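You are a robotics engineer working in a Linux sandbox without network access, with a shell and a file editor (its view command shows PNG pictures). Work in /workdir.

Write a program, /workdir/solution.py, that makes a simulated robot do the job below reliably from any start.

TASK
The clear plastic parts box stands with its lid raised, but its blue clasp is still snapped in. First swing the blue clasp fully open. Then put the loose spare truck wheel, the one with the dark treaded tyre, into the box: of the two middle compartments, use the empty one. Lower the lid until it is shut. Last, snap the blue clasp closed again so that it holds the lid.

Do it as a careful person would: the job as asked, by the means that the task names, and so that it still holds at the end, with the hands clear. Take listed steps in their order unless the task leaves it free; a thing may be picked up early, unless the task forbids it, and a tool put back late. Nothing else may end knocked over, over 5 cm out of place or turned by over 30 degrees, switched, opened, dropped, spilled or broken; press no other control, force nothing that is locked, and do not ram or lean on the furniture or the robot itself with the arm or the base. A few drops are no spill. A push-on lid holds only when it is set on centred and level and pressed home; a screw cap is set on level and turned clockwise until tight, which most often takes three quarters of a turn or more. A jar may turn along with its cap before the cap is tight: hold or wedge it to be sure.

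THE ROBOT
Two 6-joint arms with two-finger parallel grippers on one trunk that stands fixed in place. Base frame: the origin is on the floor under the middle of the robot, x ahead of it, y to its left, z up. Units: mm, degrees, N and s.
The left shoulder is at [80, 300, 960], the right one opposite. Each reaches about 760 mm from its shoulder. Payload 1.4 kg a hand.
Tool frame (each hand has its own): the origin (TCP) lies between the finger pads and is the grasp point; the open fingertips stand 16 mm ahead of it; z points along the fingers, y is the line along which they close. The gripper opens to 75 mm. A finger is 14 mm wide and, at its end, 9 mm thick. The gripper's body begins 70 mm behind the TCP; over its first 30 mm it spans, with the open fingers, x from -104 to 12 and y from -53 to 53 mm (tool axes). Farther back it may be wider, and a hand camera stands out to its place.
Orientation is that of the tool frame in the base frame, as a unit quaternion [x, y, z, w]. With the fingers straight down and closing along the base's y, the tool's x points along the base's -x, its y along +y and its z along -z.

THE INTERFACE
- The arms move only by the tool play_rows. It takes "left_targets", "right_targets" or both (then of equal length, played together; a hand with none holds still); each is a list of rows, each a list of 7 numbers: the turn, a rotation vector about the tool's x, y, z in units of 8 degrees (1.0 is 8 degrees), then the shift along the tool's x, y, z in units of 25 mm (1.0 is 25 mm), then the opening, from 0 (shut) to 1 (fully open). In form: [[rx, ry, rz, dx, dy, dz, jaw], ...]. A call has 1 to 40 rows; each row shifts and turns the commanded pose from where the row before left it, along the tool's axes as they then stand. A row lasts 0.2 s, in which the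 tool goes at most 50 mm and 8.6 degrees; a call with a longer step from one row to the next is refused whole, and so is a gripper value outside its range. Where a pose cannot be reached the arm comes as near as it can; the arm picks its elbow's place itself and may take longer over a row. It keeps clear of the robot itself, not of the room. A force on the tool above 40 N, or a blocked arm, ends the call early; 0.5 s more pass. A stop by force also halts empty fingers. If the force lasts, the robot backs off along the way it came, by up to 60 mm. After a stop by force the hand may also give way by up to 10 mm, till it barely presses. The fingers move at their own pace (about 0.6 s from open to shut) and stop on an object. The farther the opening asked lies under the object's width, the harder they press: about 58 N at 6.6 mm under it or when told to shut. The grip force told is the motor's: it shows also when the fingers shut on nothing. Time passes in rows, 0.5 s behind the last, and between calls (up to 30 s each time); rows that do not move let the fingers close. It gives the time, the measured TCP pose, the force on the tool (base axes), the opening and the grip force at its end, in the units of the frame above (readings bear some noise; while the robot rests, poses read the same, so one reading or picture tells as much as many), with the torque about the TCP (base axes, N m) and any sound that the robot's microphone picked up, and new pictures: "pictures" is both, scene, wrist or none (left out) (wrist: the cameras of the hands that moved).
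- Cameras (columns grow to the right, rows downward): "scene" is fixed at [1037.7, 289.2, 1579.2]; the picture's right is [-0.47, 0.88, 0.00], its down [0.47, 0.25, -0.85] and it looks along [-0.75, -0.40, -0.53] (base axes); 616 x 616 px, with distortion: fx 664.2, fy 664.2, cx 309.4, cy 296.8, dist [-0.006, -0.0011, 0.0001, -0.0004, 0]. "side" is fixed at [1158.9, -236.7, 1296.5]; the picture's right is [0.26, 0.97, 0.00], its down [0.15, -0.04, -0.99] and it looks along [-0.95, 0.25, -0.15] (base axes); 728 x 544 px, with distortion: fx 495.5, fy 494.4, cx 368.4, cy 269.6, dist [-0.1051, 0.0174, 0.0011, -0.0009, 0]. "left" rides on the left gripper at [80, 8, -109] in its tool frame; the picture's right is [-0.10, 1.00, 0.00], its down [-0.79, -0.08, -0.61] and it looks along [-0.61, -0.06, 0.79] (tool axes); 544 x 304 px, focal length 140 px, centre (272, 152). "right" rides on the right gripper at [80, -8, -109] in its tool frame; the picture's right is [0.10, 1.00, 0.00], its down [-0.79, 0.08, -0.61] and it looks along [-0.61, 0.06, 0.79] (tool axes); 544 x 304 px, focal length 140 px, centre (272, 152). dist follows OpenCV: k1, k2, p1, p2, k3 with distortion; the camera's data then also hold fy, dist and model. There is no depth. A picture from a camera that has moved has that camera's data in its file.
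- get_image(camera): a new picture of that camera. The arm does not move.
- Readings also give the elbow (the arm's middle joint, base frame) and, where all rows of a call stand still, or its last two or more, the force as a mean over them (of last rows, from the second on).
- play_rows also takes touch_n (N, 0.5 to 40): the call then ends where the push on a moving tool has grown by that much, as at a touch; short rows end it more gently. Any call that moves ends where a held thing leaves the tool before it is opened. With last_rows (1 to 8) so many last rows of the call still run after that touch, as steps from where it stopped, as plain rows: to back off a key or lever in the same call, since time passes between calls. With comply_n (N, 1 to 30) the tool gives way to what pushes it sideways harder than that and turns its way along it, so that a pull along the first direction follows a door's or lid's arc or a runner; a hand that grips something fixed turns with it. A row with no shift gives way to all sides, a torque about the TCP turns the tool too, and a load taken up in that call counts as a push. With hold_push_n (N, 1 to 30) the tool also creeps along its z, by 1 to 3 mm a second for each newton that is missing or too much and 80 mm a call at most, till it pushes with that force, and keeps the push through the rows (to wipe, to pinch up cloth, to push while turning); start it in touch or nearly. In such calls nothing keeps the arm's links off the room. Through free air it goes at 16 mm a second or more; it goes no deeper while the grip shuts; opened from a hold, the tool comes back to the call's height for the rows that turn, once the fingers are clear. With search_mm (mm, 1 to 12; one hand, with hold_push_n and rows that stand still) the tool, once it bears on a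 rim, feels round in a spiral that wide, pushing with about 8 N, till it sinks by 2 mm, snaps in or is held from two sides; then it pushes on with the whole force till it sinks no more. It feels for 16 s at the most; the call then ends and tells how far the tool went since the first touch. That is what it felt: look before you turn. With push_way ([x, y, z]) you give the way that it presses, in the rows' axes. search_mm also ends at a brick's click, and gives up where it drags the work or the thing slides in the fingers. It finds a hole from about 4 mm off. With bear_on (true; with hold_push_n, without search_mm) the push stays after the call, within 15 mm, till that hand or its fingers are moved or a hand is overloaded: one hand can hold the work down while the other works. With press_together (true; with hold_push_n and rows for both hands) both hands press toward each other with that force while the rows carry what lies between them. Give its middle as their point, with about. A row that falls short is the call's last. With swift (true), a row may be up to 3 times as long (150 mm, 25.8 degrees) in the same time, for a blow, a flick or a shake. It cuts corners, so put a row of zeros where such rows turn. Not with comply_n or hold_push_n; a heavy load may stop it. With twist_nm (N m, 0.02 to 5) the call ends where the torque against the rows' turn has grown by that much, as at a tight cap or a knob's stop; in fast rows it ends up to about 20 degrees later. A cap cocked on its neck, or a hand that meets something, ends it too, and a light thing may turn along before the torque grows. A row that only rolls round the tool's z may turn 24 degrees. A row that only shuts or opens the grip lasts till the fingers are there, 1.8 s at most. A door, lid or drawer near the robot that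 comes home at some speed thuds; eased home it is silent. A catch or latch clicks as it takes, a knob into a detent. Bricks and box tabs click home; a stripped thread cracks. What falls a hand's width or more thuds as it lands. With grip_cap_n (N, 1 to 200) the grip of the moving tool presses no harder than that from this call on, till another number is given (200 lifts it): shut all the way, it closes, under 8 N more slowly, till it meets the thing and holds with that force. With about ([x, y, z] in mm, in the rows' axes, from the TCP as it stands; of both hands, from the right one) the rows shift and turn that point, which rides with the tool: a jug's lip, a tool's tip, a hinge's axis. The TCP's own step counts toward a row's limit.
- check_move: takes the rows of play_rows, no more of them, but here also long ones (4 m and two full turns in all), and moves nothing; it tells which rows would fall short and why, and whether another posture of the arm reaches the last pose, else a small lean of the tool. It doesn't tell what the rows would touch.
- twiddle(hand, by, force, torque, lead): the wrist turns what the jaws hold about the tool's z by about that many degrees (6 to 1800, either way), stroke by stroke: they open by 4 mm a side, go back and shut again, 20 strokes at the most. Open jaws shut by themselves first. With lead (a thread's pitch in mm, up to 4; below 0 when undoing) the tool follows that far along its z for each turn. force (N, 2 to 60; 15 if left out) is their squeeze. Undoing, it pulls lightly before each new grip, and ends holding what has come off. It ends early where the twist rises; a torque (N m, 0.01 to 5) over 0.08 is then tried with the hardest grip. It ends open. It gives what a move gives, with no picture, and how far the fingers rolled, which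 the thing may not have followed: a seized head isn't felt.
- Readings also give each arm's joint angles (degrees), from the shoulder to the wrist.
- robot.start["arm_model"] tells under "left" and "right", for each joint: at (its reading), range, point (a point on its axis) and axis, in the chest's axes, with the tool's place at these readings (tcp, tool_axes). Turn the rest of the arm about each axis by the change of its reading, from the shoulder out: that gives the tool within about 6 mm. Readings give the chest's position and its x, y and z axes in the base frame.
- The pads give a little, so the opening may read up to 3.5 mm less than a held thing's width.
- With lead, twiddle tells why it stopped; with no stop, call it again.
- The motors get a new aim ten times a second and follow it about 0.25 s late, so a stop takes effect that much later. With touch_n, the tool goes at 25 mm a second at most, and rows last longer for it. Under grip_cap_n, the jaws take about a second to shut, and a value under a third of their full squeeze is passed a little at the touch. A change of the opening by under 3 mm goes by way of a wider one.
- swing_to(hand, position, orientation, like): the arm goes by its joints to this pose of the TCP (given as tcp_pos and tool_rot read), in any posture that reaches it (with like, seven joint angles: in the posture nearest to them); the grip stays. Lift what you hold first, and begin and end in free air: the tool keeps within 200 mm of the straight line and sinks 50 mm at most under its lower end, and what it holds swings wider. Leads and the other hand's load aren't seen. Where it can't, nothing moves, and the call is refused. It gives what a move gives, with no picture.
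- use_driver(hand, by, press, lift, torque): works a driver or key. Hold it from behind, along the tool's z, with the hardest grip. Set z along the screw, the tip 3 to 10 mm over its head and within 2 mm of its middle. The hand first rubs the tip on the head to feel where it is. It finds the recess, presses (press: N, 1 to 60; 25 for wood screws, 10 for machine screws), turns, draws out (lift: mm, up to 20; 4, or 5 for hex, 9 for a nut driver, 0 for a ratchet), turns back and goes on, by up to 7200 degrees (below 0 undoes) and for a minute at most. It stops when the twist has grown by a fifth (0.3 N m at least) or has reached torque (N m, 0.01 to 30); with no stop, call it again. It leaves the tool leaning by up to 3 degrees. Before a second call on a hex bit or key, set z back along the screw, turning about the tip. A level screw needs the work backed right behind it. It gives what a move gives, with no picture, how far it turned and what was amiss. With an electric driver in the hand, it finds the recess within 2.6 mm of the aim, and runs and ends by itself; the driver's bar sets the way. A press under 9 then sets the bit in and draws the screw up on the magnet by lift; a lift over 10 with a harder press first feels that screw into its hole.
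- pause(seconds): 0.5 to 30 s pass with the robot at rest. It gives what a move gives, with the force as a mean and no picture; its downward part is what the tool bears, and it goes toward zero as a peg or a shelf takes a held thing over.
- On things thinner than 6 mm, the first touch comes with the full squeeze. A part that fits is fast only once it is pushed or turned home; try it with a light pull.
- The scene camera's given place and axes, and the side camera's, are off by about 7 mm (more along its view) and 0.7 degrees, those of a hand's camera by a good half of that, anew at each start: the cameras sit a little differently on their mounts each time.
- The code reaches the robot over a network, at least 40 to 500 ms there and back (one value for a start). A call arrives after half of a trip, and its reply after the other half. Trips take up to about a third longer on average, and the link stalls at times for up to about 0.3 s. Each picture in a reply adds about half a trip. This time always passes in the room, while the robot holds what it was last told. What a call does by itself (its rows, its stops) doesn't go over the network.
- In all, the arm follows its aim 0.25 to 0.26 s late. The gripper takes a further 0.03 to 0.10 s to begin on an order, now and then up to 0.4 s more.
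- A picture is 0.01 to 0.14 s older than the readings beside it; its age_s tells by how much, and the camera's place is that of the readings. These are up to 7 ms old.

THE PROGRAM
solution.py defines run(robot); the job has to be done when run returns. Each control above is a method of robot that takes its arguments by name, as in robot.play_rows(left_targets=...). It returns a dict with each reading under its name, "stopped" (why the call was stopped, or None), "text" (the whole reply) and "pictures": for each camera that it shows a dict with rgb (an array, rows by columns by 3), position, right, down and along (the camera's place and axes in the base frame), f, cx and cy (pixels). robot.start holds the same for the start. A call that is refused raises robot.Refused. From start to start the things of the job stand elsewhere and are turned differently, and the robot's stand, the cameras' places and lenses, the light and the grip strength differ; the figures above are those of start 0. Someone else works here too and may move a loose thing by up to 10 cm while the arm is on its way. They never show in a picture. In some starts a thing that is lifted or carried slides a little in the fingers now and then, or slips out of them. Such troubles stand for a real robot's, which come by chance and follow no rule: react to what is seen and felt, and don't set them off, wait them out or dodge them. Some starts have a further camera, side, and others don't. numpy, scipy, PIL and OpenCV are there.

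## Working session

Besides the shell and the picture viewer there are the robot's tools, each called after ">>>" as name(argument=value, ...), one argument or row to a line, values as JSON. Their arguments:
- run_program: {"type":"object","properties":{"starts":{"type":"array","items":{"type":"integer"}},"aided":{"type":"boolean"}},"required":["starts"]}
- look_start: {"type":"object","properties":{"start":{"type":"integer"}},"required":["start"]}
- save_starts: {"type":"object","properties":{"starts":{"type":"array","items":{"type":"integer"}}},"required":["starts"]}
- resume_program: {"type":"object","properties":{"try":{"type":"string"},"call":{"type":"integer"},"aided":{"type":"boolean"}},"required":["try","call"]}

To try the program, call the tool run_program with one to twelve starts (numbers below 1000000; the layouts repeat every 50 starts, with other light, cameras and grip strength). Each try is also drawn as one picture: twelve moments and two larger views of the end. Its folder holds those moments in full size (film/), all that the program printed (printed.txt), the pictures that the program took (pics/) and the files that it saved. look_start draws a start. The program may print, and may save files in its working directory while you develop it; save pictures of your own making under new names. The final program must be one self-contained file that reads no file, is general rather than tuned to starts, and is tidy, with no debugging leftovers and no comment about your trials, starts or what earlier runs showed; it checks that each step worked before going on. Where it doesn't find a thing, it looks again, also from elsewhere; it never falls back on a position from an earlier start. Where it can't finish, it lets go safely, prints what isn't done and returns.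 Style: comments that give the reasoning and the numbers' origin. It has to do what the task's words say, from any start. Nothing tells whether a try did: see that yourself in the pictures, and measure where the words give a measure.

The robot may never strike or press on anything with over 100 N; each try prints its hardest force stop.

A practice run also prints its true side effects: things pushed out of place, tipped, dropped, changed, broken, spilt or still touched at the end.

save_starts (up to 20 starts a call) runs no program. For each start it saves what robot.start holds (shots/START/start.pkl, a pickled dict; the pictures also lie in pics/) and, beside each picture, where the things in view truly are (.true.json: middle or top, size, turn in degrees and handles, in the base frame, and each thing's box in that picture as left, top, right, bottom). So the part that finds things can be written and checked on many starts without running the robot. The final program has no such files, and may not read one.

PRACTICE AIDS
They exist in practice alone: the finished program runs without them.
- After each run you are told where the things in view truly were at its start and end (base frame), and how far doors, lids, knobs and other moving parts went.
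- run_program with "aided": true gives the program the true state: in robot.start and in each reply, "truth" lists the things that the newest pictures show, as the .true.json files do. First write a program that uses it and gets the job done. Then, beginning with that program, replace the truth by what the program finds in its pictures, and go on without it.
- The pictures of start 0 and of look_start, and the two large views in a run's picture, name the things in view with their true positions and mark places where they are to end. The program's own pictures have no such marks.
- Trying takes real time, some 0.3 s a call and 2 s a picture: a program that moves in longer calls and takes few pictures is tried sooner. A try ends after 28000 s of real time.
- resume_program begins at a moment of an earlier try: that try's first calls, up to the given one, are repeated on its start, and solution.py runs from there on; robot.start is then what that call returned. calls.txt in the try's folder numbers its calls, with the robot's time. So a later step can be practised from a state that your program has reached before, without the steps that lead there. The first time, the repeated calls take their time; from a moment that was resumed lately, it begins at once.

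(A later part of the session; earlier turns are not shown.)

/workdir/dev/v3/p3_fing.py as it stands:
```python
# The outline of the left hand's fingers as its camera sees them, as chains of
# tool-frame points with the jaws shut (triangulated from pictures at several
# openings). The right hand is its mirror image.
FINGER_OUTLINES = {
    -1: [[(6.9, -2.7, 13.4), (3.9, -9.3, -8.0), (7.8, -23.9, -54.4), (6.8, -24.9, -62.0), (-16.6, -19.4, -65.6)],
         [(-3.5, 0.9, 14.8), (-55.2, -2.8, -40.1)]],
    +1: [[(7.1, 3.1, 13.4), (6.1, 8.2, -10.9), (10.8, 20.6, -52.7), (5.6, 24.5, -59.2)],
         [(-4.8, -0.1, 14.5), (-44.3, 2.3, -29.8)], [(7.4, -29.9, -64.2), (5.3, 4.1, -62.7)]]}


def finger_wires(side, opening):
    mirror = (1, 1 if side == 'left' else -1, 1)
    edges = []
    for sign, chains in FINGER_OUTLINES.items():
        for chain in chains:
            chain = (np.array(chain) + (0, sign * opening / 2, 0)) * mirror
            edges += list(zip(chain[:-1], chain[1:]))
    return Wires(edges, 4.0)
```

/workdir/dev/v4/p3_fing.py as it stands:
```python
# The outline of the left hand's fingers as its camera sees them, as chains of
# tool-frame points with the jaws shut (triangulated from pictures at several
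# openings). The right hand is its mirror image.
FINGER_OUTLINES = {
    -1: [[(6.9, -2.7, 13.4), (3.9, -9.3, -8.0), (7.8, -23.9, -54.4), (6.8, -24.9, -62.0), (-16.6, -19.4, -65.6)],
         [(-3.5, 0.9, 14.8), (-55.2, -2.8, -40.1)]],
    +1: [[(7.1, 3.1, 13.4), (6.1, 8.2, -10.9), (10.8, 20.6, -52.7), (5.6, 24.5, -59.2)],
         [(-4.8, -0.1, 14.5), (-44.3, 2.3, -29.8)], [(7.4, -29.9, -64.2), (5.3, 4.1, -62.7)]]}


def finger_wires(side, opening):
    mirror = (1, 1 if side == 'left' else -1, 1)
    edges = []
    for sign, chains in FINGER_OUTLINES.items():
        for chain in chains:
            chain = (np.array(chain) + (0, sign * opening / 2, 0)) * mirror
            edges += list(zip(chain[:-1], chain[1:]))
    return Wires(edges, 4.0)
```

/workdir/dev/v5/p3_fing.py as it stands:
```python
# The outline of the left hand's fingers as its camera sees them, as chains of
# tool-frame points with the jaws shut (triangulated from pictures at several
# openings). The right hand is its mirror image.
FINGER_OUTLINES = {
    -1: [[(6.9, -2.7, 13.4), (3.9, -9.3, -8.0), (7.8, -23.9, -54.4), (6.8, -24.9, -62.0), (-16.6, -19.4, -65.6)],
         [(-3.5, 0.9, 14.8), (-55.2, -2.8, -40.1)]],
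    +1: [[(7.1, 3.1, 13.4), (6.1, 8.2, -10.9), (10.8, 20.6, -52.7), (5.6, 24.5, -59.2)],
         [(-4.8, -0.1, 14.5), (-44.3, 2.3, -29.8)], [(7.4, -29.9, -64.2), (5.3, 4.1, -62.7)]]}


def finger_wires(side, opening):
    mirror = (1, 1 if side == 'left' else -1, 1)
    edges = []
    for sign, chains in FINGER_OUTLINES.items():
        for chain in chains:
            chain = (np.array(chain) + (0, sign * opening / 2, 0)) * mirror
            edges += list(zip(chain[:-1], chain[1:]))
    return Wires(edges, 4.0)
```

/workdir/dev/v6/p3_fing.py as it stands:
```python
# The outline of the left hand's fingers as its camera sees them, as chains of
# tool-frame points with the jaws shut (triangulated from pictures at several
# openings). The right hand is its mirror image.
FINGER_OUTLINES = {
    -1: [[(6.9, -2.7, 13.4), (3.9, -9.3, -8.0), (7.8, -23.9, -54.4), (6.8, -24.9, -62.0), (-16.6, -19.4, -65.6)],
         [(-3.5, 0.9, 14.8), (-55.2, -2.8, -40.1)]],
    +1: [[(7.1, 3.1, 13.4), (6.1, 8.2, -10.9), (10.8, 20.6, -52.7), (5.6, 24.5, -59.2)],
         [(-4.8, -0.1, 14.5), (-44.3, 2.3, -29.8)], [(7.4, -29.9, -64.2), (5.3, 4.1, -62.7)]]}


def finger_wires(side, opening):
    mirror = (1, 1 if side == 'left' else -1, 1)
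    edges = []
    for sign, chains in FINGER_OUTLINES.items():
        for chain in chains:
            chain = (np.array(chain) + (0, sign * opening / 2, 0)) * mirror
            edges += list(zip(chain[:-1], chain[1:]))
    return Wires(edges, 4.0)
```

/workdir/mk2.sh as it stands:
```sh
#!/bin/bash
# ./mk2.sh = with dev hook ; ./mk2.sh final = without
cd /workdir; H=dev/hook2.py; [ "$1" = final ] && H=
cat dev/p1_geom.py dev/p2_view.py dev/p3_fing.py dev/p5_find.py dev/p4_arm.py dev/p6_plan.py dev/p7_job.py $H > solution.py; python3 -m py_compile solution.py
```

>>> run_program(
  starts=[1215,2230,3244,4221,5212,8243,9226,10238],
  aided=true,
)

```text
start 1215: the program ran to its end; ended at 363 s after 175 calls; force stops 0; side effects: none; picture: runs/039_start1215/film.png
truly, at the start (base frame, mm): parts box clasp middle [357.0, 56.0, 891.0], turned to 0.0 degrees (shut 0.0, open 70.0); spare truck wheel middle [538.0, 189.0, 874.0], turned -98.0 degrees; middle right compartment top [442.0, -71.0, 863.0], turned -148.0 degrees; parts box lid middle [550.0, -159.0, 1042.0], turned to 85.0 degrees (shut 0.0, open 105.0); nut middle [479.0, 82.0, 868.0], turned -147.0 degrees; blue spare wheel hub middle [566.0, -129.0, 873.0], turned -127.0 degrees; nut middle [468.0, 57.0, 868.0], turned -122.0 degrees; washer middle [394.0, 44.0, 865.0], turned -147.0 degrees; clear parts box middle [480.0, -47.0, 878.0], turned -148.0 degrees; nut middle [458.0, 31.0, 868.0], turned -97.0 degrees; washer middle [389.0, -25.0, 865.0], turned -147.0 degrees; grey spare wheel hub middle [571.0, -79.0, 873.0], turned -147.0 degrees; ball bearing middle [512.0, -39.0, 867.0], turned -147.0 degrees; washer middle [391.0, 10.0, 865.0], turned -147.0 degrees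; sponge middle [695.0, -300.0, 876.0]; white USB test lamp middle [697.0, 184.0, 864.0], turned 105.0 degrees
truly, at the end (base frame, mm): parts box clasp middle [361.0, 56.0, 891.0], turned to 0.0 degrees (shut 0.0, open 70.0); spare truck wheel middle [452.0, -75.0, 878.0], turned -101.0 degrees; middle right compartment top [445.0, -72.0, 863.0], turned -148.0 degrees; parts box lid middle [482.0, -47.0, 898.0], turned to -0.0 degrees (shut 0.0, open 105.0); nut middle [482.0, 81.0, 868.0], turned -147.0 degrees; washer middle [397.0, 43.0, 865.0], turned -147.0 degrees; failed grey print with shifted layers middle [656.0, 581.0, 867.0], turned 164.0 degrees; nut middle [472.0, 55.0, 868.0], turned -122.0 degrees
truly, parts that move: parts box clasp turns from 0 (shut) to 70 (open) degrees: 0 at the start, 0 to 70 on the way, 0 at the end; parts box lid turns from 0 (shut) to 105 (open) degrees: 85 at the start, -0 to 85 on the way, -0 at the end
Trying to put the wheel into its compartment: injected drop.
Done.

start 2230: the program ran to its end; ended at 453 s after 192 calls; force stops 0; side effects: none; picture: runs/039_start2230/film.png
truly, at the start (base frame, mm): parts box clasp middle [407.0, 6.0, 891.0], turned to 0.0 degrees (shut 0.0, open 70.0); spare truck wheel middle [559.0, 168.0, 874.0], turned -41.0 degrees; middle right compartment top [492.0, -121.0, 863.0], turned -148.0 degrees; parts box lid middle [600.0, -209.0, 1042.0], turned to 85.0 degrees (shut 0.0, open 105.0); washer middle [439.0, -75.0, 865.0], turned -147.0 degrees; clear parts box middle [530.0, -97.0, 878.0], turned -148.0 degrees; blue spare wheel hub middle [616.0, -179.0, 873.0], turned -127.0 degrees; washer middle [441.0, -40.0, 865.0], turned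 -147.0 degrees; ball bearing middle [562.0, -89.0, 867.0], turned -147.0 degrees; grey spare wheel hub middle [621.0, -129.0, 873.0], turned -147.0 degrees; washer middle [444.0, -6.0, 865.0], turned -147.0 degrees; nut middle [529.0, 32.0, 868.0], turned -147.0 degrees; ball bearing middle [576.0, -56.0, 867.0], turned -147.0 degrees; nut middle [508.0, -19.0, 868.0], turned -97.0 degrees; nut middle [518.0, 7.0, 868.0], turned -122.0 degrees; sponge middle [745.0, -300.0, 876.0]
truly, at the end (base frame, mm): parts box clasp middle [411.0, 8.0, 891.0], turned to 0.0 degrees (shut 0.0, open 70.0); spare truck wheel middle [504.0, -121.0, 878.0], turned -120.0 degrees; middle right compartment top [494.0, -120.0, 863.0], turned -149.0 degrees; parts box lid middle [532.0, -95.0, 898.0], turned to -0.0 degrees (shut 0.0, open 105.0); washer middle [441.0, -74.0, 865.0], turned -147.0 degrees; clear parts box middle [533.0, -97.0, 878.0], turned -149.0 degrees; blue spare wheel hub middle [618.0, -179.0, 873.0], turned -127.0 degrees; washer middle [444.0, -40.0, 865.0], turned -147.0 degrees
truly, parts that move: parts box clasp turns from 0 (shut) to 70 (open) degrees: 0 at the start, 0 to 70 on the way, 0 at the end; parts box lid turns from 0 (shut) to 105 (open) degrees: 85 at the start, -0 to 85 on the way, -0 at the end
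Trying to put the wheel into its compartment: injected drop.
Done.

start 3244: the program ran to its end; ended at 316 s after 149 calls; force stops 0; side effects: none; picture: runs/039_start3244/film.png
truly, at the start (base frame, mm): parts box clasp middle [407.0, 174.0, 891.0], turned to 0.0 degrees (shut 0.0, open 70.0); spare truck wheel middle [487.0, 323.0, 874.0], turned -153.0 degrees; middle right compartment top [492.0, 47.0, 863.0], turned -148.0 degrees; parts box lid middle [600.0, -41.0, 1042.0], turned to 85.0 degrees (shut 0.0, open 105.0); washer middle [444.0, 162.0, 865.0], turned -147.0 degrees; nut middle [529.0, 200.0, 868.0], turned -147.0 degrees; nut middle [518.0, 175.0, 868.0], turned -122.0 degrees; washer middle [441.0, 128.0, 865.0], turned -147.0 degrees; nut middle [508.0, 149.0, 868.0], turned -97.0 degrees; washer middle [439.0, 93.0, 865.0], turned -147.0 degrees; ball bearing middle [576.0, 112.0, 867.0], turned -147.0 degrees; clear parts box middle [530.0, 71.0, 878.0], turned -148.0 degrees; ball bearing middle [562.0, 79.0, 867.0], turned -147.0 degrees; grey spare wheel hub middle [621.0, 39.0, 873.0], turned -147.0 degrees; sponge middle [745.0, -300.0, 876.0]; white USB test lamp middle [747.0, 302.0, 864.0], turned 105.0 degrees
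truly, at the end (base frame, mm): parts box clasp middle [405.0, 175.0, 891.0], turned to 0.0 degrees (shut 0.0, open 70.0); spare truck wheel middle [499.0, 48.0, 878.0], turned -157.0 degrees; middle right compartment top [490.0, 49.0, 863.0], turned -148.0 degrees; parts box lid middle [527.0, 74.0, 898.0], turned to -0.0 degrees (shut 0.0, open 105.0); washer middle [442.0, 164.0, 865.0], turned -146.0 degrees; nut middle [527.0, 201.0, 868.0], turned -146.0 degrees; washer middle [439.0, 129.0, 865.0], turned -146.0 degrees; nut middle [516.0, 176.0, 868.0], turned -121.0 degrees; nut middle [506.0, 151.0, 868.0], turned -96.0 degrees; washer middle [437.0, 95.0, 865.0], turned -146.0 degrees
truly, parts that move: parts box clasp turns from 0 (shut) to 70 (open) degrees: 0 at the start, 0 to 70 on the way, 0 at the end; parts box lid turns from 0 (shut) to 105 (open) degrees: 85 at the start, -0 to 85 on the way, -0 at the end
Trying to put the wheel into its compartment: injected drop.
Done.

start 4221: the program ran to its end; ended at 311 s after 139 calls; force stops 0; side effects: none; picture: runs/039_start4221/film.png
truly, at the start (base frame, mm): parts box clasp middle [357.0, -52.0, 891.0], turned to 0.0 degrees (shut 0.0, open 70.0); spare truck wheel middle [456.0, 77.0, 874.0], turned -79.0 degrees; middle right compartment top [442.0, -179.0, 863.0], turned -148.0 degrees; parts box lid middle [550.0, -267.0, 1042.0], turned to 85.0 degrees (shut 0.0, open 105.0); washer middle [389.0, -133.0, 865.0], turned -147.0 degrees; washer middle [391.0, -98.0, 865.0], turned -147.0 degrees; clear parts box middle [480.0, -155.0, 878.0], turned -148.0 degrees; washer middle [394.0, -64.0, 865.0], turned -147.0 degrees; ball bearing middle [512.0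, -147.0, 867.0], turned -147.0 degrees; blue spare wheel hub middle [566.0, -237.0, 873.0], turned -127.0 degrees; nut middle [458.0, -77.0, 868.0], turned -97.0 degrees; grey spare wheel hub middle [571.0, -187.0, 873.0], turned -147.0 degrees; ball bearing middle [526.0, -114.0, 867.0], turned -147.0 degrees; nut middle [468.0, -51.0, 868.0], turned -122.0 degrees; nut middle [479.0, -26.0, 868.0], turned -147.0 degrees; white USB test lamp middle [697.0, 76.0, 864.0], turned 105.0 degrees
truly, at the end (base frame, mm): parts box clasp middle [359.0, -54.0, 891.0], turned to 0.0 degrees (shut 0.0, open 70.0); spare truck wheel middle [452.0, -186.0, 878.0], turned -137.0 degrees; middle right compartment top [444.0, -181.0, 863.0], turned -148.0 degrees; parts box lid middle [481.0, -156.0, 898.0], turned to -0.0 degrees (shut 0.0, open 105.0); washer middle [391.0, -135.0, 865.0], turned -146.0 degrees; clear parts box middle [482.0, -157.0, 878.0], turned -148.0 degrees; blue spare wheel hub middle [569.0, -239.0, 873.0], turned -126.0 degrees; washer middle [394.0, -100.0, 865.0], turned -147.0 degrees; ball bearing middle [514.0, -149.0, 867.0], turned -146.0 degrees; grey spare wheel hub middle [573.0, -189.0, 873.0], turned -146.0 degrees; washer middle [396.0, -66.0, 865.0], turned -147.0 degrees; nut middle [461.0, -79.0, 868.0], turned -96.0 degrees; ball bearing middle [529.0, -116.0, 867.0], turned -146.0 degrees
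truly, parts that move: parts box clasp turns from 0 (shut) to 70 (open) degrees: 0 at the start, 0 to 70 on the way, 0 at the end; parts box lid turns from 0 (shut) to 105 (open) degrees: 85 at the start, -0 to 85 on the way, -0 at the end
Done.

start 5212: the program ran to its end; ended at 381 s after 173 calls; force stops 0; side effects: none; picture: runs/039_start5212/film.png
truly, at the start (base frame, mm): parts box clasp middle [407.0, 52.0, 891.0], turned to 0.0 degrees (shut 0.0, open 70.0); spare truck wheel middle [532.0, 216.0, 874.0], turned 16.0 degrees; middle right compartment top [492.0, -75.0, 863.0], turned -148.0 degrees; parts box lid middle [600.0, -163.0, 1042.0], turned to 85.0 degrees (shut 0.0, open 105.0); nut middle [529.0, 78.0, 868.0], turned -147.0 degrees; washer middle [444.0, 40.0, 865.0], turned -147.0 degrees; nut middle [518.0, 53.0, 868.0], turned -122.0 degrees; blue spare wheel hub middle [616.0, -133.0, 873.0], turned -127.0 degrees; washer middle [439.0, -29.0, 865.0], turned -147.0 degrees; clear parts box middle [530.0, -51.0, 878.0], turned -148.0 degrees; nut middle [508.0, 27.0, 868.0], turned -97.0 degrees; washer middle [441.0, 6.0, 865.0], turned -147.0 degrees; ball bearing middle [562.0, -43.0, 867.0], turned -147.0 degrees; grey spare wheel hub middle [621.0, -83.0, 873.0], turned -147.0 degrees; ball bearing middle [576.0, -10.0, 867.0], turned -147.0 degrees; sponge middle [745.0, -300.0, 876.0]
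truly, at the end (base frame, mm): parts box clasp middle [411.0, 51.0, 891.0], turned to 0.0 degrees (shut 0.0, open 70.0); spare truck wheel middle [487.0, -77.0, 878.0], turned 24.0 degrees; middle right compartment top [495.0, -77.0, 863.0], turned -148.0 degrees; parts box lid middle [532.0, -52.0, 898.0], turned to -0.0 degrees (shut 0.0, open 105.0); washer middle [447.0, 38.0, 865.0], turned -147.0 degrees
truly, parts that move: parts box clasp turns from 0 (shut) to 70 (open) degrees: 0 at the start, 0 to 70 on the way, 0 at the end; parts box lid turns from 0 (shut) to 105 (open) degrees: 85 at the start, -0 to 85 on the way, -0 at the end
Trying to put the wheel into its compartment: the fingers missed the wheel.
Done.

start 8243: the program ran to its end; ended at 296 s after 151 calls; force stops 0; side effects: none; picture: runs/039_start8243/film.png
truly, at the start (base frame, mm): parts box clasp middle [407.0, 10.0, 891.0], turned to 0.0 degrees (shut 0.0, open 70.0); spare truck wheel middle [550.0, 187.0, 874.0], turned 66.0 degrees; middle right compartment top [492.0, -117.0, 863.0], turned -148.0 degrees; parts box lid middle [600.0, -205.0, 1042.0], turned to 85.0 degrees (shut 0.0, open 105.0); washer middle [439.0, -71.0, 865.0], turned -147.0 degrees; clear parts box middle [530.0, -93.0, 878.0], turned -148.0 degrees; blue spare wheel hub middle [616.0, -175.0, 873.0], turned -127.0 degrees; washer middle [441.0, -36.0, 865.0], turned -147.0 degrees; ball bearing middle [562.0, -85.0, 867.0], turned -147.0 degrees; grey spare wheel hub middle [621.0, -125.0, 873.0], turned -147.0 degrees; nut middle [529.0, 36.0, 868.0], turned -147.0 degrees; washer middle [444.0, -2.0, 865.0], turned -147.0 degrees; ball bearing middle [576.0,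 -52.0, 867.0], turned -147.0 degrees; nut middle [508.0, -15.0, 868.0], turned -97.0 degrees; nut middle [518.0, 11.0, 868.0], turned -122.0 degrees; sponge middle [745.0, -300.0, 876.0]
truly, at the end (base frame, mm): parts box clasp middle [411.0, 11.0, 891.0], turned to 0.0 degrees (shut 0.0, open 70.0); spare truck wheel middle [499.0, -121.0, 878.0], turned 49.0 degrees; middle right compartment top [495.0, -117.0, 863.0], turned -149.0 degrees; parts box lid middle [532.0, -92.0, 898.0], turned to -0.0 degrees (shut 0.0, open 105.0); washer middle [442.0, -71.0, 865.0], turned -147.0 degrees; clear parts box middle [533.0, -94.0, 878.0], turned -149.0 degrees; blue spare wheel hub middle [618.0, -177.0, 873.0], turned -127.0 degrees
truly, parts that move: parts box clasp turns from 0 (shut) to 70 (open) degrees: 0 at the start, 0 to 70 on the way, 0 at the end; parts box lid turns from 0 (shut) to 105 (open) degrees: 85 at the start, -0 to 85 on the way, -0 at the end
Done.

start 9226: the program ran to its end; ended at 544 s after 235 calls; force stops 0; side effects: none; picture: runs/039_start9226/film.png
truly, at the start (base frame, mm): parts box clasp middle [407.0, -60.0, 891.0], turned to 0.0 degrees (shut 0.0, open 70.0); spare truck wheel middle [499.0, 141.0, 874.0], turned 130.0 degrees; middle right compartment top [492.0, -187.0, 863.0], turned -148.0 degrees; parts box lid middle [600.0, -275.0, 1042.0], turned to 85.0 degrees (shut 0.0, open 105.0); washer middle [439.0, -141.0, 865.0], turned -147.0 degrees; washer middle [441.0, -106.0, 865.0], turned -147.0 degrees; clear parts box middle [530.0, -163.0, 878.0], turned -148.0 degrees; washer middle [444.0, -72.0, 865.0], turned -147.0 degrees; ball bearing middle [562.0, -155.0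, 867.0], turned -147.0 degrees; nut middle [508.0, -85.0, 868.0], turned -97.0 degrees; blue spare wheel hub middle [616.0, -245.0, 873.0], turned -127.0 degrees; nut middle [518.0, -59.0, 868.0], turned -122.0 degrees; ball bearing middle [576.0, -122.0, 867.0], turned -147.0 degrees; grey spare wheel hub middle [621.0, -195.0, 873.0], turned -147.0 degrees; nut middle [529.0, -34.0, 868.0], turned -147.0 degrees; failed grey print with shifted layers middle [706.0, 581.0, 867.0], turned 164.0 degrees
truly, at the end (base frame, mm): parts box clasp middle [413.0, -66.0, 891.0], turned to 0.0 degrees (shut 0.0, open 70.0); spare truck wheel middle [503.0, -191.0, 878.0], turned 76.0 degrees; middle right compartment top [498.0, -193.0, 863.0], turned -148.0 degrees; parts box lid middle [535.0, -167.0, 898.0], turned to -0.0 degrees (shut 0.0, open 105.0); washer middle [445.0, -147.0, 865.0], turned -146.0 degrees; washer middle [447.0, -112.0, 865.0], turned -146.0 degrees; clear parts box middle [537.0, -169.0, 878.0], turned -148.0 degrees; blue spare wheel hub middle [623.0, -251.0, 873.0], turned -127.0 degrees; ball bearing middle [568.0, -161.0, 867.0], turned -147.0 degrees; washer middle [449.0, -78.0, 865.0], turned -146.0 degrees; grey spare wheel hub middle [627.0, -201.0, 873.0], turned -147.0 degrees; nut middle [514.0, -91.0, 868.0], turned -97.0 degrees
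truly, parts that move: parts box clasp turns from 0 (shut) to 70 (open) degrees: 0 at the start, 0 to 70 on the way, 0 at the end; parts box lid turns from 0 (shut) to 105 (open) degrees: 85 at the start, -0 to 85 on the way, -0 at the end
Trying to put the wheel into its compartment: injected drop.
Done.

start 10238: the program ran to its end; ended at 411 s after 188 calls; force stops 0; side effects: none; picture: runs/039_start10238/film.png
truly, at the start (base frame, mm): parts box clasp middle [407.0, 19.0, 891.0], turned to 0.0 degrees (shut 0.0, open 70.0); spare truck wheel middle [582.0, 259.0, 874.0], turned -157.0 degrees; middle right compartment top [492.0, -108.0, 863.0], turned -148.0 degrees; parts box lid middle [600.0, -196.0, 1042.0], turned to 85.0 degrees (shut 0.0, open 105.0); washer middle [439.0, -62.0, 865.0], turned -147.0 degrees; clear parts box middle [530.0, -84.0, 878.0], turned -148.0 degrees; blue spare wheel hub middle [616.0, -166.0, 873.0], turned -127.0 degrees; washer middle [441.0, -27.0, 865.0], turned -147.0 degrees; ball bearing middle [562.0, -76.0, 867.0], turned -147.0 degrees; nut middle [529.0, 45.0, 868.0], turned -147.0 degrees; grey spare wheel hub middle [621.0, -116.0, 873.0], turned -147.0 degrees; washer middle [444.0, 7.0, 865.0], turned -147.0 degrees; nut middle [518.0, 20.0, 868.0], turned -122.0 degrees; ball bearing middle [576.0, -43.0, 867.0], turned -147.0 degrees; nut middle [508.0, -6.0, 868.0], turned -97.0 degrees; sponge middle [745.0, -250.0, 876.0]
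truly, at the end (base frame, mm): parts box clasp middle [405.0, 16.0, 891.0], turned to 0.0 degrees (shut 0.0, open 70.0); spare truck wheel middle [482.0, -112.0, 878.0], turned -175.0 degrees; middle right compartment top [492.0, -110.0, 863.0], turned -147.0 degrees; parts box lid middle [528.0, -84.0, 898.0], turned to -0.0 degrees (shut 0.0, open 105.0); washer middle [439.0, -64.0, 865.0], turned -146.0 degrees; clear parts box middle [530.0, -85.0, 878.0], turned -147.0 degrees; blue spare wheel hub middle [617.0, -166.0, 873.0], turned -126.0 degrees
truly, parts that move: parts box clasp turns from 0 (shut) to 70 (open) degrees: 0 at the start, 0 to 70 on the way, 0 at the end; parts box lid turns from 0 (shut) to 105 (open) degrees: 85 at the start, -0 to 85 on the way, -0 at the end
Trying to put the wheel into its compartment: injected drop.
Done.
```

```bash
cd /workdir; ./mk2.sh final; cp solution.py dev/final_c.py; tail -9 solution.py; awk 'length>120' solution.py; grep -nEi "\bopen\(|pickle|truth|debug|hook[0-9]|INJECT|trial|earlier" solution.py; ls runs | grep -E "start3[56][0-9]{4}$"
```

```text
def run(robot):
    job = Job(robot)
    steps = [('open the clasp', job.open_clasp), ('put the wheel into its compartment', job.stow_wheel),
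             ('shut the lid', job.lower_lid), ('snap the clasp closed', job.snap_clasp)]
    while steps and job.attempt(*steps[0]):
        steps.pop(0)
    job.clear_hands()
    print('Not done: ' + '; '.join(name for name, _ in steps) + '.' if steps else 'Done.')
```

>>> run_program(
  starts=[351004,352010,353016,354018,355020,356024,357028,358035,359039,360059,361067,362095],
)

```text
start 351004: the program ran to its end; ended at 290 s after 146 calls; force stops 0; side effects: none; picture: runs/040_start351004/film.png
truly, at the start (base frame, mm): parts box clasp middle [391.0, 103.0, 891.0], turned to 0.0 degrees (shut 0.0, open 70.0); spare truck wheel middle [483.0, 369.0, 874.0], turned 99.0 degrees; middle right compartment top [476.0, -24.0, 863.0], turned -148.0 degrees; parts box lid middle [584.0, -112.0, 1042.0], turned to 85.0 degrees (shut 0.0, open 105.0); nut middle [513.0, 129.0, 868.0], turned -147.0 degrees; washer middle [428.0, 91.0, 865.0], turned -147.0 degrees; nut middle [502.0, 104.0, 868.0], turned -122.0 degrees; nut middle [492.0, 78.0, 868.0], turned -97.0 degrees; washer middle [425.0, 57.0, 865.0], turned -147.0 degrees; washer middle [423.0, 22.0, 865.0], turned -147.0 degrees; blue spare wheel hub middle [600.0, -82.0, 873.0], turned -127.0 degrees; sponge middle [695.0, -300.0, 876.0]; ball bearing middle [560.0, 41.0, 867.0], turned -147.0 degrees; clear parts box middle [514.0, 0.0, 878.0], turned -148.0 degrees; ball bearing middle [546.0, 8.0, 867.0], turned -147.0 degrees; grey spare wheel hub middle [605.0, -32.0, 873.0], turned -147.0 degrees
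truly, at the end (base frame, mm): parts box clasp middle [395.0, 106.0, 891.0], turned to 0.0 degrees (shut 0.0, open 70.0); spare truck wheel middle [486.0, -26.0, 878.0], turned 83.0 degrees; middle right compartment top [478.0, -22.0, 863.0], turned -149.0 degrees; parts box lid middle [515.0, 3.0, 898.0], turned to -0.0 degrees (shut 0.0, open 105.0); washer middle [431.0, 93.0, 865.0], turned -147.0 degrees; nut middle [517.0, 130.0, 868.0], turned -147.0 degrees; nut middle [506.0, 105.0, 868.0], turned -122.0 degrees; washer middle [429.0, 59.0, 865.0], turned -147.0 degrees; failed grey print with shifted layers middle [656.0, 581.0, 867.0], turned 164.0 degrees; nut middle [496.0, 79.0, 868.0], turned -97.0 degrees
truly, parts that move: parts box clasp turns from 0 (shut) to 70 (open) degrees: 0 at the start, 0 to 70 on the way, 0 at the end; parts box lid turns from 0 (shut) to 105 (open) degrees: 85 at the start, -0 to 85 on the way, -0 at the end
Done.

start 352010: the program ran to its end; ended at 323 s after 165 calls; force stops 0; side effects: none; picture: runs/040_start352010/film.png
truly, at the start (base frame, mm): parts box clasp middle [407.0, -18.0, 891.0], turned to 0.0 degrees (shut 0.0, open 70.0); spare truck wheel middle [585.0, 260.0, 874.0], turned -74.0 degrees; middle right compartment top [492.0, -145.0, 863.0], turned -148.0 degrees; parts box lid middle [600.0, -233.0, 1042.0], turned to 85.0 degrees (shut 0.0, open 105.0); washer middle [439.0, -99.0, 865.0], turned -147.0 degrees; washer middle [441.0, -64.0, 865.0], turned -147.0 degrees; clear parts box middle [530.0, -121.0, 878.0], turned -148.0 degrees; washer middle [444.0, -30.0, 865.0], turned -147.0 degrees; ball bearing middle [562.0, -113.0, 867.0], turned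 -147.0 degrees; nut middle [529.0, 8.0, 868.0], turned -147.0 degrees; blue spare wheel hub middle [616.0, -203.0, 873.0], turned -127.0 degrees; nut middle [508.0, -43.0, 868.0], turned -97.0 degrees; nut middle [518.0, -17.0, 868.0], turned -122.0 degrees; grey spare wheel hub middle [621.0, -153.0, 873.0], turned -147.0 degrees; ball bearing middle [576.0, -80.0, 867.0], turned -147.0 degrees; failed grey print with shifted layers middle [706.0, 531.0, 867.0], turned 164.0 degrees
truly, at the end (base frame, mm): parts box clasp middle [406.0, -19.0, 891.0], turned to 0.0 degrees (shut 0.0, open 70.0); spare truck wheel middle [496.0, -136.0, 878.0], turned -58.0 degrees; middle right compartment top [492.0, -146.0, 863.0], turned -148.0 degrees; parts box lid middle [529.0, -120.0, 898.0], turned to -0.0 degrees (shut 0.0, open 105.0); washer middle [440.0, -100.0, 865.0], turned -146.0 degrees; clear parts box middle [530.0, -122.0, 878.0], turned -148.0 degrees; washer middle [442.0, -65.0, 865.0], turned -146.0 degrees; blue spare wheel hub middle [617.0, -202.0, 873.0], turned -126.0 degrees
truly, parts that move: parts box clasp turns from 0 (shut) to 70 (open) degrees: 0 at the start, 0 to 70 on the way, 0 at the end; parts box lid turns from 0 (shut) to 105 (open) degrees: 85 at the start, -0 to 85 on the way, -0 at the end
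Done.

start 353016: the program ran to its end; ended at 329 s after 140 calls; force stops 0; side effects: none; picture: runs/040_start353016/film.png
truly, at the start (base frame, mm): parts box clasp middle [407.0, -92.0, 891.0], turned to 0.0 degrees (shut 0.0, open 70.0); spare truck wheel middle [516.0, 51.0, 874.0], turned 166.0 degrees; middle right compartment top [492.0, -219.0, 863.0], turned -148.0 degrees; parts box lid middle [600.0, -307.0, 1042.0], turned to 85.0 degrees (shut 0.0, open 105.0); washer middle [439.0, -173.0, 865.0], turned -147.0 degrees; washer middle [441.0, -138.0, 865.0], turned -147.0 degrees; clear parts box middle [530.0, -195.0, 878.0], turned -148.0 degrees; ball bearing middle [562.0, -187.0, 867.0], turned -147.0 degrees; washer middle [444.0, -104.0, 865.0], turned -147.0 degrees; nut middle [508.0, -117.0, 868.0], turned -97.0 degrees; blue spare wheel hub middle [616.0, -277.0, 873.0], turned -127.0 degrees; ball bearing middle [576.0, -154.0, 867.0], turned -147.0 degrees; grey spare wheel hub middle [621.0, -227.0, 873.0], turned -147.0 degrees; nut middle [518.0, -91.0, 868.0], turned -122.0 degrees; nut middle [529.0, -66.0, 868.0], turned -147.0 degrees; sponge middle [745.0, -350.0, 876.0]
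truly, at the end (base frame, mm): parts box clasp middle [413.0, -94.0, 891.0], turned to 0.0 degrees (shut 0.0, open 70.0); spare truck wheel middle [503.0, -224.0, 878.0], turned 123.0 degrees; middle right compartment top [496.0, -222.0, 863.0], turned -149.0 degrees; parts box lid middle [533.0, -197.0, 898.0], turned to -0.0 degrees (shut 0.0, open 105.0); washer middle [444.0, -174.0, 865.0], turned -147.0 degrees; washer middle [446.0, -140.0, 865.0], turned -147.0 degrees; clear parts box middle [535.0, -198.0, 878.0], turned -149.0 degrees; washer middle [448.0, -106.0, 865.0], turned -147.0 degrees; blue spare wheel hub middle [620.0, -281.0, 873.0], turned -127.0 degrees; ball bearing middle [566.0, -190.0, 867.0], turned -147.0 degrees; nut middle [513.0, -119.0, 868.0], turned -97.0 degrees; grey spare wheel hub middle [624.0, -231.0, 873.0], turned -147.0 degrees; ball bearing middle [581.0, -158.0, 867.0], turned -147.0 degrees; nut middle [523.0, -94.0, 868.0], turned -122.0 degrees
truly, parts that move: parts box clasp turns from 0 (shut) to 70 (open) degrees: 0 at the start, 0 to 70 on the way, 0 at the end; parts box lid turns from 0 (shut) to 105 (open) degrees: 85 at the start, -0 to 85 on the way, -0 at the end
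Done.

start 354018: the program ran to its end; ended at 301 s after 148 calls; force stops 0; side effects: none; picture: runs/040_start354018/film.png
truly, at the start (base frame, mm): parts box clasp middle [407.0, 59.0, 891.0], turned to 0.0 degrees (shut 0.0, open 70.0); spare truck wheel middle [470.0, 260.0, 874.0], turned -21.0 degrees; middle right compartment top [492.0, -68.0, 863.0], turned -148.0 degrees; parts box lid middle [600.0, -156.0, 1042.0], turned to 85.0 degrees (shut 0.0, open 105.0); nut middle [529.0, 85.0, 868.0], turned -147.0 degrees; washer middle [444.0, 47.0, 865.0], turned -147.0 degrees; nut middle [518.0, 60.0, 868.0], turned -122.0 degrees; blue spare wheel hub middle [616.0, -126.0, 873.0], turned -127.0 degrees; washer middle [439.0, -22.0, 865.0], turned -147.0 degrees; nut middle [508.0, 34.0, 868.0], turned -97.0 degrees; washer middle [441.0, 13.0, 865.0], turned -147.0 degrees; clear parts box middle [530.0, -44.0, 878.0], turned -148.0 degrees; ball bearing middle [562.0, -36.0, 867.0], turned -147.0 degrees; grey spare wheel hub middle [621.0, -76.0, 873.0], turned -147.0 degrees; ball bearing middle [576.0, -3.0, 867.0], turned -147.0 degrees; failed grey print with shifted layers middle [706.0, 481.0, 867.0], turned 164.0 degrees
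truly, at the end (base frame, mm): parts box clasp middle [411.0, 62.0, 891.0], turned to 0.1 degrees (shut 0.0, open 70.0); spare truck wheel middle [496.0, -67.0, 878.0], turned -27.0 degrees; middle right compartment top [494.0, -67.0, 863.0], turned -149.0 degrees; parts box lid middle [532.0, -42.0, 898.0], turned to -0.0 degrees (shut 0.0, open 105.0); washer middle [446.0, 48.0, 865.0], turned -147.0 degrees; nut middle [532.0, 85.0, 868.0], turned -147.0 degrees; failed grey print with shifted layers middle [706.0, 481.0, 867.0], turned 164.0 degrees
truly, parts that move: parts box clasp turns from 0 (shut) to 70 (open) degrees: 0 at the start, 0 to 70 on the way, 0.1 at the end; parts box lid turns from 0 (shut) to 105 (open) degrees: 85 at the start, -0 to 85 on the way, -0 at the end
Done.

start 355020: the program ran to its end; ended at 286 s after 153 calls; force stops 0; side effects: none; picture: runs/040_start355020/film.png
truly, at the start (base frame, mm): parts box clasp middle [407.0, -71.0, 891.0], turned to 0.0 degrees (shut 0.0, open 70.0); spare truck wheel middle [482.0, 104.0, 874.0], turned 75.0 degrees; middle right compartment top [492.0, -198.0, 863.0], turned -148.0 degrees; parts box lid middle [600.0, -286.0, 1042.0], turned to 85.0 degrees (shut 0.0, open 105.0); washer middle [439.0, -152.0, 865.0], turned -147.0 degrees; washer middle [441.0, -117.0, 865.0], turned -147.0 degrees; clear parts box middle [530.0, -174.0, 878.0], turned -148.0 degrees; washer middle [444.0, -83.0, 865.0], turned -147.0 degrees; nut middle [508.0, -96.0, 868.0], turned -97.0 degrees; ball bearing middle [562.0, -166.0, 867.0], turned -147.0 degrees; nut middle [518.0, -70.0, 868.0], turned -122.0 degrees; blue spare wheel hub middle [616.0, -256.0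, 873.0], turned -127.0 degrees; ball bearing middle [576.0, -133.0, 867.0], turned -147.0 degrees; grey spare wheel hub middle [621.0, -206.0, 873.0], turned -147.0 degrees; nut middle [529.0, -45.0, 868.0], turned -147.0 degrees; failed grey print with shifted layers middle [706.0, 531.0, 867.0], turned 164.0 degrees
truly, at the end (base frame, mm): parts box clasp middle [412.0, -72.0, 891.0], turned to 0.0 degrees (shut 0.0, open 70.0); spare truck wheel middle [503.0, -202.0, 878.0], turned 30.0 degrees; middle right compartment top [495.0, -200.0, 863.0], turned -149.0 degrees; parts box lid middle [532.0, -175.0, 898.0], turned to -0.0 degrees (shut 0.0, open 105.0); washer middle [442.0, -153.0, 865.0], turned -147.0 degrees; washer middle [445.0, -119.0, 865.0], turned -147.0 degrees; clear parts box middle [534.0, -177.0, 878.0], turned -149.0 degrees; blue spare wheel hub middle [619.0, -259.0, 873.0], turned -127.0 degrees; washer middle [447.0, -85.0, 865.0], turned -147.0 degrees; ball bearing middle [565.0, -169.0, 867.0], turned -147.0 degrees; nut middle [511.0, -98.0, 868.0], turned -97.0 degrees; grey spare wheel hub middle [623.0, -209.0, 873.0], turned -147.0 degrees
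truly, parts that move: parts box clasp turns from 0 (shut) to 70 (open) degrees: 0 at the start, 0 to 70 on the way, 0 at the end; parts box lid turns from 0 (shut) to 105 (open) degrees: 85 at the start, -0 to 85 on the way, -0 at the end
Done.

start 356024: the program ran to its end; ended at 337 s after 154 calls; force stops 0; side effects: none; picture: runs/040_start356024/film.png
truly, at the start (base frame, mm): parts box clasp middle [357.0, -60.0, 891.0], turned to 0.0 degrees (shut 0.0, open 70.0); spare truck wheel middle [413.0, 87.0, 874.0], turned -118.0 degrees; middle right compartment top [442.0, -187.0, 863.0], turned -148.0 degrees; parts box lid middle [550.0, -275.0, 1042.0], turned to 85.0 degrees (shut 0.0, open 105.0); washer middle [389.0, -141.0, 865.0], turned -147.0 degrees; washer middle [391.0, -106.0, 865.0], turned -147.0 degrees; clear parts box middle [480.0, -163.0, 878.0], turned -148.0 degrees; washer middle [394.0, -72.0, 865.0], turned -147.0 degrees; ball bearing middle [512.0, -155.0, 867.0], turned -147.0 degrees; nut middle [458.0, -85.0, 868.0], turned -97.0 degrees; blue spare wheel hub middle [566.0, -245.0, 873.0], turned -127.0 degrees; ball bearing middle [526.0, -122.0, 867.0], turned -147.0 degrees; grey spare wheel hub middle [571.0, -195.0, 873.0], turned -147.0 degrees; nut middle [468.0, -59.0, 868.0], turned -122.0 degrees; nut middle [479.0, -34.0, 868.0], turned -147.0 degrees; white USB test lamp middle [697.0, 68.0, 864.0], turned 105.0 degrees
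truly, at the end (base frame, mm): parts box clasp middle [360.0, -64.0, 891.0], turned to 0.0 degrees (shut 0.0, open 70.0); spare truck wheel middle [454.0, -193.0, 878.0], turned -165.0 degrees; middle right compartment top [445.0, -190.0, 863.0], turned -148.0 degrees; parts box lid middle [482.0, -165.0, 898.0], turned to -0.0 degrees (shut 0.0, open 105.0); washer middle [392.0, -145.0, 865.0], turned -146.0 degrees; clear parts box middle [483.0, -166.0, 878.0], turned -148.0 degrees; washer middle [394.0, -110.0, 865.0], turned -146.0 degrees; blue spare wheel hub middle [570.0, -247.0, 873.0], turned -126.0 degrees; ball bearing middle [514.0, -158.0, 867.0], turned -146.0 degrees; washer middle [395.0, -76.0, 865.0], turned -146.0 degrees; grey spare wheel hub middle [574.0, -197.0, 873.0], turned -146.0 degrees; nut middle [460.0, -88.0, 868.0], turned -96.0 degrees; failed grey print with shifted layers middle [656.0, 581.0, 867.0], turned 164.0 degrees; ball bearing middle [529.0, -125.0, 867.0], turned -146.0 degrees
truly, parts that move: parts box clasp turns from 0 (shut) to 70 (open) degrees: 0 at the start, 0 to 70 on the way, 0 at the end; parts box lid turns from 0 (shut) to 105 (open) degrees: 85 at the start, -0 to 85 on the way, -0 at the end
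Done.

start 357028: the program ran to its end; ended at 290 s after 144 calls; force stops 0; side effects: none; picture: runs/040_start357028/film.png
truly, at the start (base frame, mm): parts box clasp middle [357.0, -44.0, 891.0], turned to 0.0 degrees (shut 0.0, open 70.0); spare truck wheel middle [423.0, 209.0, 874.0], turned 77.0 degrees; middle right compartment top [442.0, -171.0, 863.0], turned -148.0 degrees; parts box lid middle [550.0, -259.0, 1042.0], turned to 85.0 degrees (shut 0.0, open 105.0); washer middle [389.0, -125.0, 865.0], turned -147.0 degrees; washer middle [391.0, -90.0, 865.0], turned -147.0 degrees; clear parts box middle [480.0, -147.0, 878.0], turned -148.0 degrees; washer middle [394.0, -56.0, 865.0], turned -147.0 degrees; ball bearing middle [512.0, -139.0, 867.0], turned -147.0 degrees; blue spare wheel hub middle [566.0, -229.0, 873.0], turned -127.0 degrees; nut middle [458.0, -69.0, 868.0], turned -97.0 degrees; grey spare wheel hub middle [571.0, -179.0, 873.0], turned -147.0 degrees; ball bearing middle [526.0, -106.0, 867.0], turned -147.0 degrees; nut middle [468.0, -43.0, 868.0], turned -122.0 degrees; nut middle [479.0, -18.0, 868.0], turned -147.0 degrees; white USB test lamp middle [697.0, 84.0, 864.0], turned 105.0 degrees
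truly, at the end (base frame, mm): parts box clasp middle [362.0, -45.0, 891.0], turned to 0.0 degrees (shut 0.0, open 70.0); spare truck wheel middle [451.0, -178.0, 878.0], turned 54.0 degrees; middle right compartment top [446.0, -172.0, 863.0], turned -148.0 degrees; parts box lid middle [483.0, -147.0, 898.0], turned to -0.0 degrees (shut 0.0, open 105.0); washer middle [393.0, -126.0, 865.0], turned -147.0 degrees; clear parts box middle [484.0, -149.0, 878.0], turned -148.0 degrees; blue spare wheel hub middle [570.0, -231.0, 873.0], turned -127.0 degrees; washer middle [396.0, -92.0, 865.0], turned -147.0 degrees; ball bearing middle [516.0, -141.0, 867.0], turned -147.0 degrees; grey spare wheel hub middle [574.0, -181.0, 873.0], turned -147.0 degrees; washer middle [398.0, -57.0, 865.0], turned -147.0 degrees; nut middle [462.0, -70.0, 868.0], turned -97.0 degrees; ball bearing middle [530.0, -108.0, 867.0], turned -147.0 degrees
truly, parts that move: parts box clasp turns from 0 (shut) to 70 (open) degrees: 0 at the start, 0 to 70 on the way, 0 at the end; parts box lid turns from 0 (shut) to 105 (open) degrees: 85 at the start, -0 to 85 on the way, -0 at the end
Done.

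start 358035: the program ran to its end; ended at 340 s after 181 calls; force stops 0; side effects: none; picture: runs/040_start358035/film.png
truly, at the start (base frame, mm): parts box clasp middle [407.0, -86.0, 891.0], turned to 0.0 degrees (shut 0.0, open 70.0); spare truck wheel middle [574.0, 68.0, 874.0], turned 70.0 degrees; middle right compartment top [492.0, -213.0, 863.0], turned -148.0 degrees; parts box lid middle [600.0, -301.0, 1042.0], turned to 85.0 degrees (shut 0.0, open 105.0); washer middle [439.0, -167.0, 865.0], turned -147.0 degrees; clear parts box middle [530.0, -189.0, 878.0], turned -148.0 degrees; washer middle [441.0, -132.0, 865.0], turned -147.0 degrees; ball bearing middle [562.0, -181.0, 867.0], turned -147.0 degrees; washer middle [444.0, -98.0, 865.0], turned -147.0 degrees; nut middle [508.0, -111.0, 868.0], turned -97.0 degrees; blue spare wheel hub middle [616.0, -271.0, 873.0], turned -127.0 degrees; ball bearing middle [576.0, -148.0, 867.0], turned -147.0 degrees; grey spare wheel hub middle [621.0, -221.0, 873.0], turned -147.0 degrees; nut middle [518.0, -85.0, 868.0], turned -122.0 degrees; nut middle [529.0, -60.0, 868.0], turned -147.0 degrees; sponge middle [745.0, -300.0, 876.0]
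truly, at the end (base frame, mm): parts box clasp middle [406.0, -90.0, 891.0], turned to 0.0 degrees (shut 0.0, open 70.0); spare truck wheel middle [501.0, -216.0, 878.0], turned 22.0 degrees; middle right compartment top [492.0, -216.0, 863.0], turned -147.0 degrees; parts box lid middle [529.0, -190.0, 898.0], turned to -0.0 degrees (shut 0.0, open 105.0); washer middle [439.0, -169.0, 865.0], turned -146.0 degrees; washer middle [441.0, -135.0, 865.0], turned -146.0 degrees; clear parts box middle [530.0, -191.0, 878.0], turned -147.0 degrees; washer middle [443.0, -100.0, 865.0], turned -146.0 degrees; blue spare wheel hub middle [618.0, -272.0, 873.0], turned -126.0 degrees; ball bearing middle [562.0, -182.0, 867.0], turned -146.0 degrees; nut middle [507.0, -113.0, 868.0], turned -96.0 degrees; grey spare wheel hub middle [621.0, -222.0, 873.0], turned -146.0 degrees; ball bearing middle [576.0, -149.0, 867.0], turned -146.0 degrees
truly, parts that move: parts box clasp turns from 0 (shut) to 70 (open) degrees: 0 at the start, 0 to 70 on the way, 0 at the end; parts box lid turns from 0 (shut) to 105 (open) degrees: 85 at the start, -0 to 85 on the way, -0 at the end
Done.

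start 359039: the program ran to its end; ended at 326 s after 149 calls; force stops 0; side effects: none; picture: runs/040_start359039/film.png
truly, at the start (base frame, mm): parts box clasp middle [407.0, 45.0, 891.0], turned to 0.0 degrees (shut 0.0, open 70.0); spare truck wheel middle [521.0, 301.0, 874.0], turned -152.0 degrees; middle right compartment top [492.0, -82.0, 863.0], turned -148.0 degrees; parts box lid middle [600.0, -170.0, 1042.0], turned to 85.0 degrees (shut 0.0, open 105.0); nut middle [529.0, 71.0, 868.0], turned -147.0 degrees; washer middle [439.0, -36.0, 865.0], turned -147.0 degrees; washer middle [444.0, 33.0, 865.0], turned -147.0 degrees; blue spare wheel hub middle [616.0, -140.0, 873.0], turned -127.0 degrees; clear parts box middle [530.0, -58.0, 878.0], turned -148.0 degrees; nut middle [518.0, 46.0, 868.0], turned -122.0 degrees; nut middle [508.0, 20.0, 868.0], turned -97.0 degrees; ball bearing middle [562.0, -50.0, 867.0], turned -147.0 degrees; washer middle [441.0, -1.0, 865.0], turned -147.0 degrees; grey spare wheel hub middle [621.0, -90.0, 873.0], turned -147.0 degrees; ball bearing middle [576.0, -17.0, 867.0], turned -147.0 degrees; sponge middle [745.0, -300.0, 876.0]
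truly, at the end (base frame, mm): parts box clasp middle [409.0, 43.0, 891.0], turned to 0.0 degrees (shut 0.0, open 70.0); spare truck wheel middle [500.0, -84.0, 878.0], turned -168.0 degrees; middle right compartment top [495.0, -83.0, 863.0], turned -148.0 degrees; parts box lid middle [532.0, -57.0, 898.0], turned to -0.0 degrees (shut 0.0, open 105.0)
truly, parts that move: parts box clasp turns from 0 (shut) to 70 (open) degrees: 0 at the start, 0 to 70 on the way, 0 at the end; parts box lid turns from 0 (shut) to 105 (open) degrees: 85 at the start, -0 to 85 on the way, -0 at the end
Done.

start 360059: the program ran to its end; ended at 411 s after 182 calls; force stops 0; side effects: none; picture: runs/040_start360059/film.png
truly, at the start (base frame, mm): parts box clasp middle [457.0, -47.0, 891.0], turned to 0.0 degrees (shut 0.0, open 70.0); spare truck wheel middle [671.0, 103.0, 874.0], turned -44.0 degrees; middle right compartment top [542.0, -174.0, 863.0], turned -148.0 degrees; parts box lid middle [650.0, -262.0, 1042.0], turned to 85.0 degrees (shut 0.0, open 105.0); washer middle [489.0, -128.0, 865.0], turned -147.0 degrees; washer middle [491.0, -93.0, 865.0], turned -147.0 degrees; clear parts box middle [580.0, -150.0, 878.0], turned -148.0 degrees; washer middle [494.0, -59.0, 865.0], turned -147.0 degrees; ball bearing middle [612.0, -142.0, 867.0], turned -147.0 degrees; blue spare wheel hub middle [666.0, -232.0, 873.0], turned -127.0 degrees; nut middle [558.0, -72.0, 868.0], turned -97.0 degrees; grey spare wheel hub middle [671.0, -182.0, 873.0], turned -147.0 degrees; ball bearing middle [626.0, -109.0, 867.0], turned -147.0 degrees; nut middle [568.0, -46.0, 868.0], turned -122.0 degrees; nut middle [579.0, -21.0, 868.0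], turned -147.0 degrees; sponge middle [795.0, -350.0, 876.0]
truly, at the end (base frame, mm): parts box clasp middle [459.0, -52.0, 891.0], turned to 0.0 degrees (shut 0.0, open 70.0); spare truck wheel middle [551.0, -180.0, 878.0], turned -77.0 degrees; middle right compartment top [545.0, -179.0, 863.0], turned -148.0 degrees; parts box lid middle [581.0, -153.0, 898.0], turned to -0.0 degrees (shut 0.0, open 105.0); washer middle [491.0, -133.0, 865.0], turned -146.0 degrees; washer middle [493.0, -98.0, 865.0], turned -146.0 degrees; clear parts box middle [583.0, -155.0, 878.0], turned -148.0 degrees
truly, parts that move: parts box clasp turns from 0 (shut) to 70 (open) degrees: 0 at the start, 0 to 70 on the way, 0 at the end; parts box lid turns from 0 (shut) to 105 (open) degrees: 85 at the start, -0 to 85 on the way, -0 at the end
Done.

start 361067: the program ran to its end; ended at 388 s after 168 calls; force stops 0; side effects: none; picture: runs/040_start361067/film.png
truly, at the start (base frame, mm): parts box clasp middle [457.0, 51.0, 891.0], turned to 0.0 degrees (shut 0.0, open 70.0); spare truck wheel middle [692.0, 197.0, 874.0], turned 78.0 degrees; middle right compartment top [542.0, -76.0, 863.0], turned -148.0 degrees; parts box lid middle [650.0, -164.0, 1042.0], turned to 85.0 degrees (shut 0.0, open 105.0); washer middle [494.0, 39.0, 865.0], turned -147.0 degrees; nut middle [579.0, 77.0, 868.0], turned -147.0 degrees; washer middle [489.0, -30.0, 865.0], turned -147.0 degrees; nut middle [568.0, 52.0, 868.0], turned -122.0 degrees; washer middle [491.0, 5.0, 865.0], turned -147.0 degrees; clear parts box middle [580.0, -52.0, 878.0], turned -148.0 degrees; nut middle [558.0, 26.0, 868.0], turned -97.0 degrees; blue spare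 wheel hub middle [666.0, -134.0, 873.0], turned -127.0 degrees; ball bearing middle [612.0, -44.0, 867.0], turned -147.0 degrees; grey spare wheel hub middle [671.0, -84.0, 873.0], turned -147.0 degrees; ball bearing middle [626.0, -11.0, 867.0], turned -147.0 degrees; failed grey print with shifted layers middle [756.0, 431.0, 867.0], turned 164.0 degrees
truly, at the end (base frame, mm): parts box clasp middle [460.0, 46.0, 891.0], turned to 0.0 degrees (shut 0.0, open 70.0); spare truck wheel middle [548.0, -83.0, 878.0], turned 81.0 degrees; middle right compartment top [546.0, -80.0, 863.0], turned -147.0 degrees; parts box lid middle [583.0, -54.0, 898.0], turned to -0.0 degrees (shut 0.0, open 105.0)
truly, parts that move: parts box clasp turns from 0 (shut) to 70 (open) degrees: 0 at the start, 0 to 70 on the way, 0 at the end; parts box lid turns from 0 (shut) to 105 (open) degrees: 85 at the start, -0 to 85 on the way, -0 at the end
Done.

start 362095: the program ran to its end; ended at 298 s after 152 calls; force stops 0; side effects: none; picture: runs/040_start362095/film.png
truly, at the start (base frame, mm): parts box clasp middle [407.0, 79.0, 891.0], turned to 0.0 degrees (shut 0.0, open 70.0); spare truck wheel middle [479.0, 212.0, 874.0], turned 25.0 degrees; middle right compartment top [492.0, -48.0, 863.0], turned -148.0 degrees; parts box lid middle [600.0, -136.0, 1042.0], turned to 85.0 degrees (shut 0.0, open 105.0); nut middle [529.0, 105.0, 868.0], turned -147.0 degrees; washer middle [444.0, 67.0, 865.0], turned -147.0 degrees; nut middle [518.0, 80.0, 868.0], turned -122.0 degrees; nut middle [508.0, 54.0, 868.0], turned -97.0 degrees; washer middle [441.0, 33.0, 865.0], turned -147.0 degrees; blue spare wheel hub middle [616.0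, -106.0, 873.0], turned -127.0 degrees; washer middle [439.0, -2.0, 865.0], turned -147.0 degrees; clear parts box middle [530.0, -24.0, 878.0], turned -148.0 degrees; ball bearing middle [562.0, -16.0, 867.0], turned -147.0 degrees; grey spare wheel hub middle [621.0, -56.0, 873.0], turned -147.0 degrees; ball bearing middle [576.0, 17.0, 867.0], turned -147.0 degrees; white USB test lamp middle [747.0, 207.0, 864.0], turned 105.0 degrees
truly, at the end (base frame, mm): parts box clasp middle [410.0, 76.0, 891.0], turned to 0.0 degrees (shut 0.0, open 70.0); spare truck wheel middle [507.0, -55.0, 878.0], turned 27.0 degrees; middle right compartment top [495.0, -51.0, 863.0], turned -148.0 degrees; parts box lid middle [532.0, -26.0, 898.0], turned to -0.0 degrees (shut 0.0, open 105.0); washer middle [447.0, 64.0, 865.0], turned -147.0 degrees; nut middle [532.0, 102.0, 868.0], turned -147.0 degrees; failed grey print with shifted layers middle [706.0, 481.0, 867.0], turned 164.0 degrees
truly, parts that move: parts box clasp turns from 0 (shut) to 70 (open) degrees: 0 at the start, 0 to 70 on the way, 0 at the end; parts box lid turns from 0 (shut) to 105 (open) degrees: 85 at the start, -0 to 85 on the way, -0 at the end
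Done.
```

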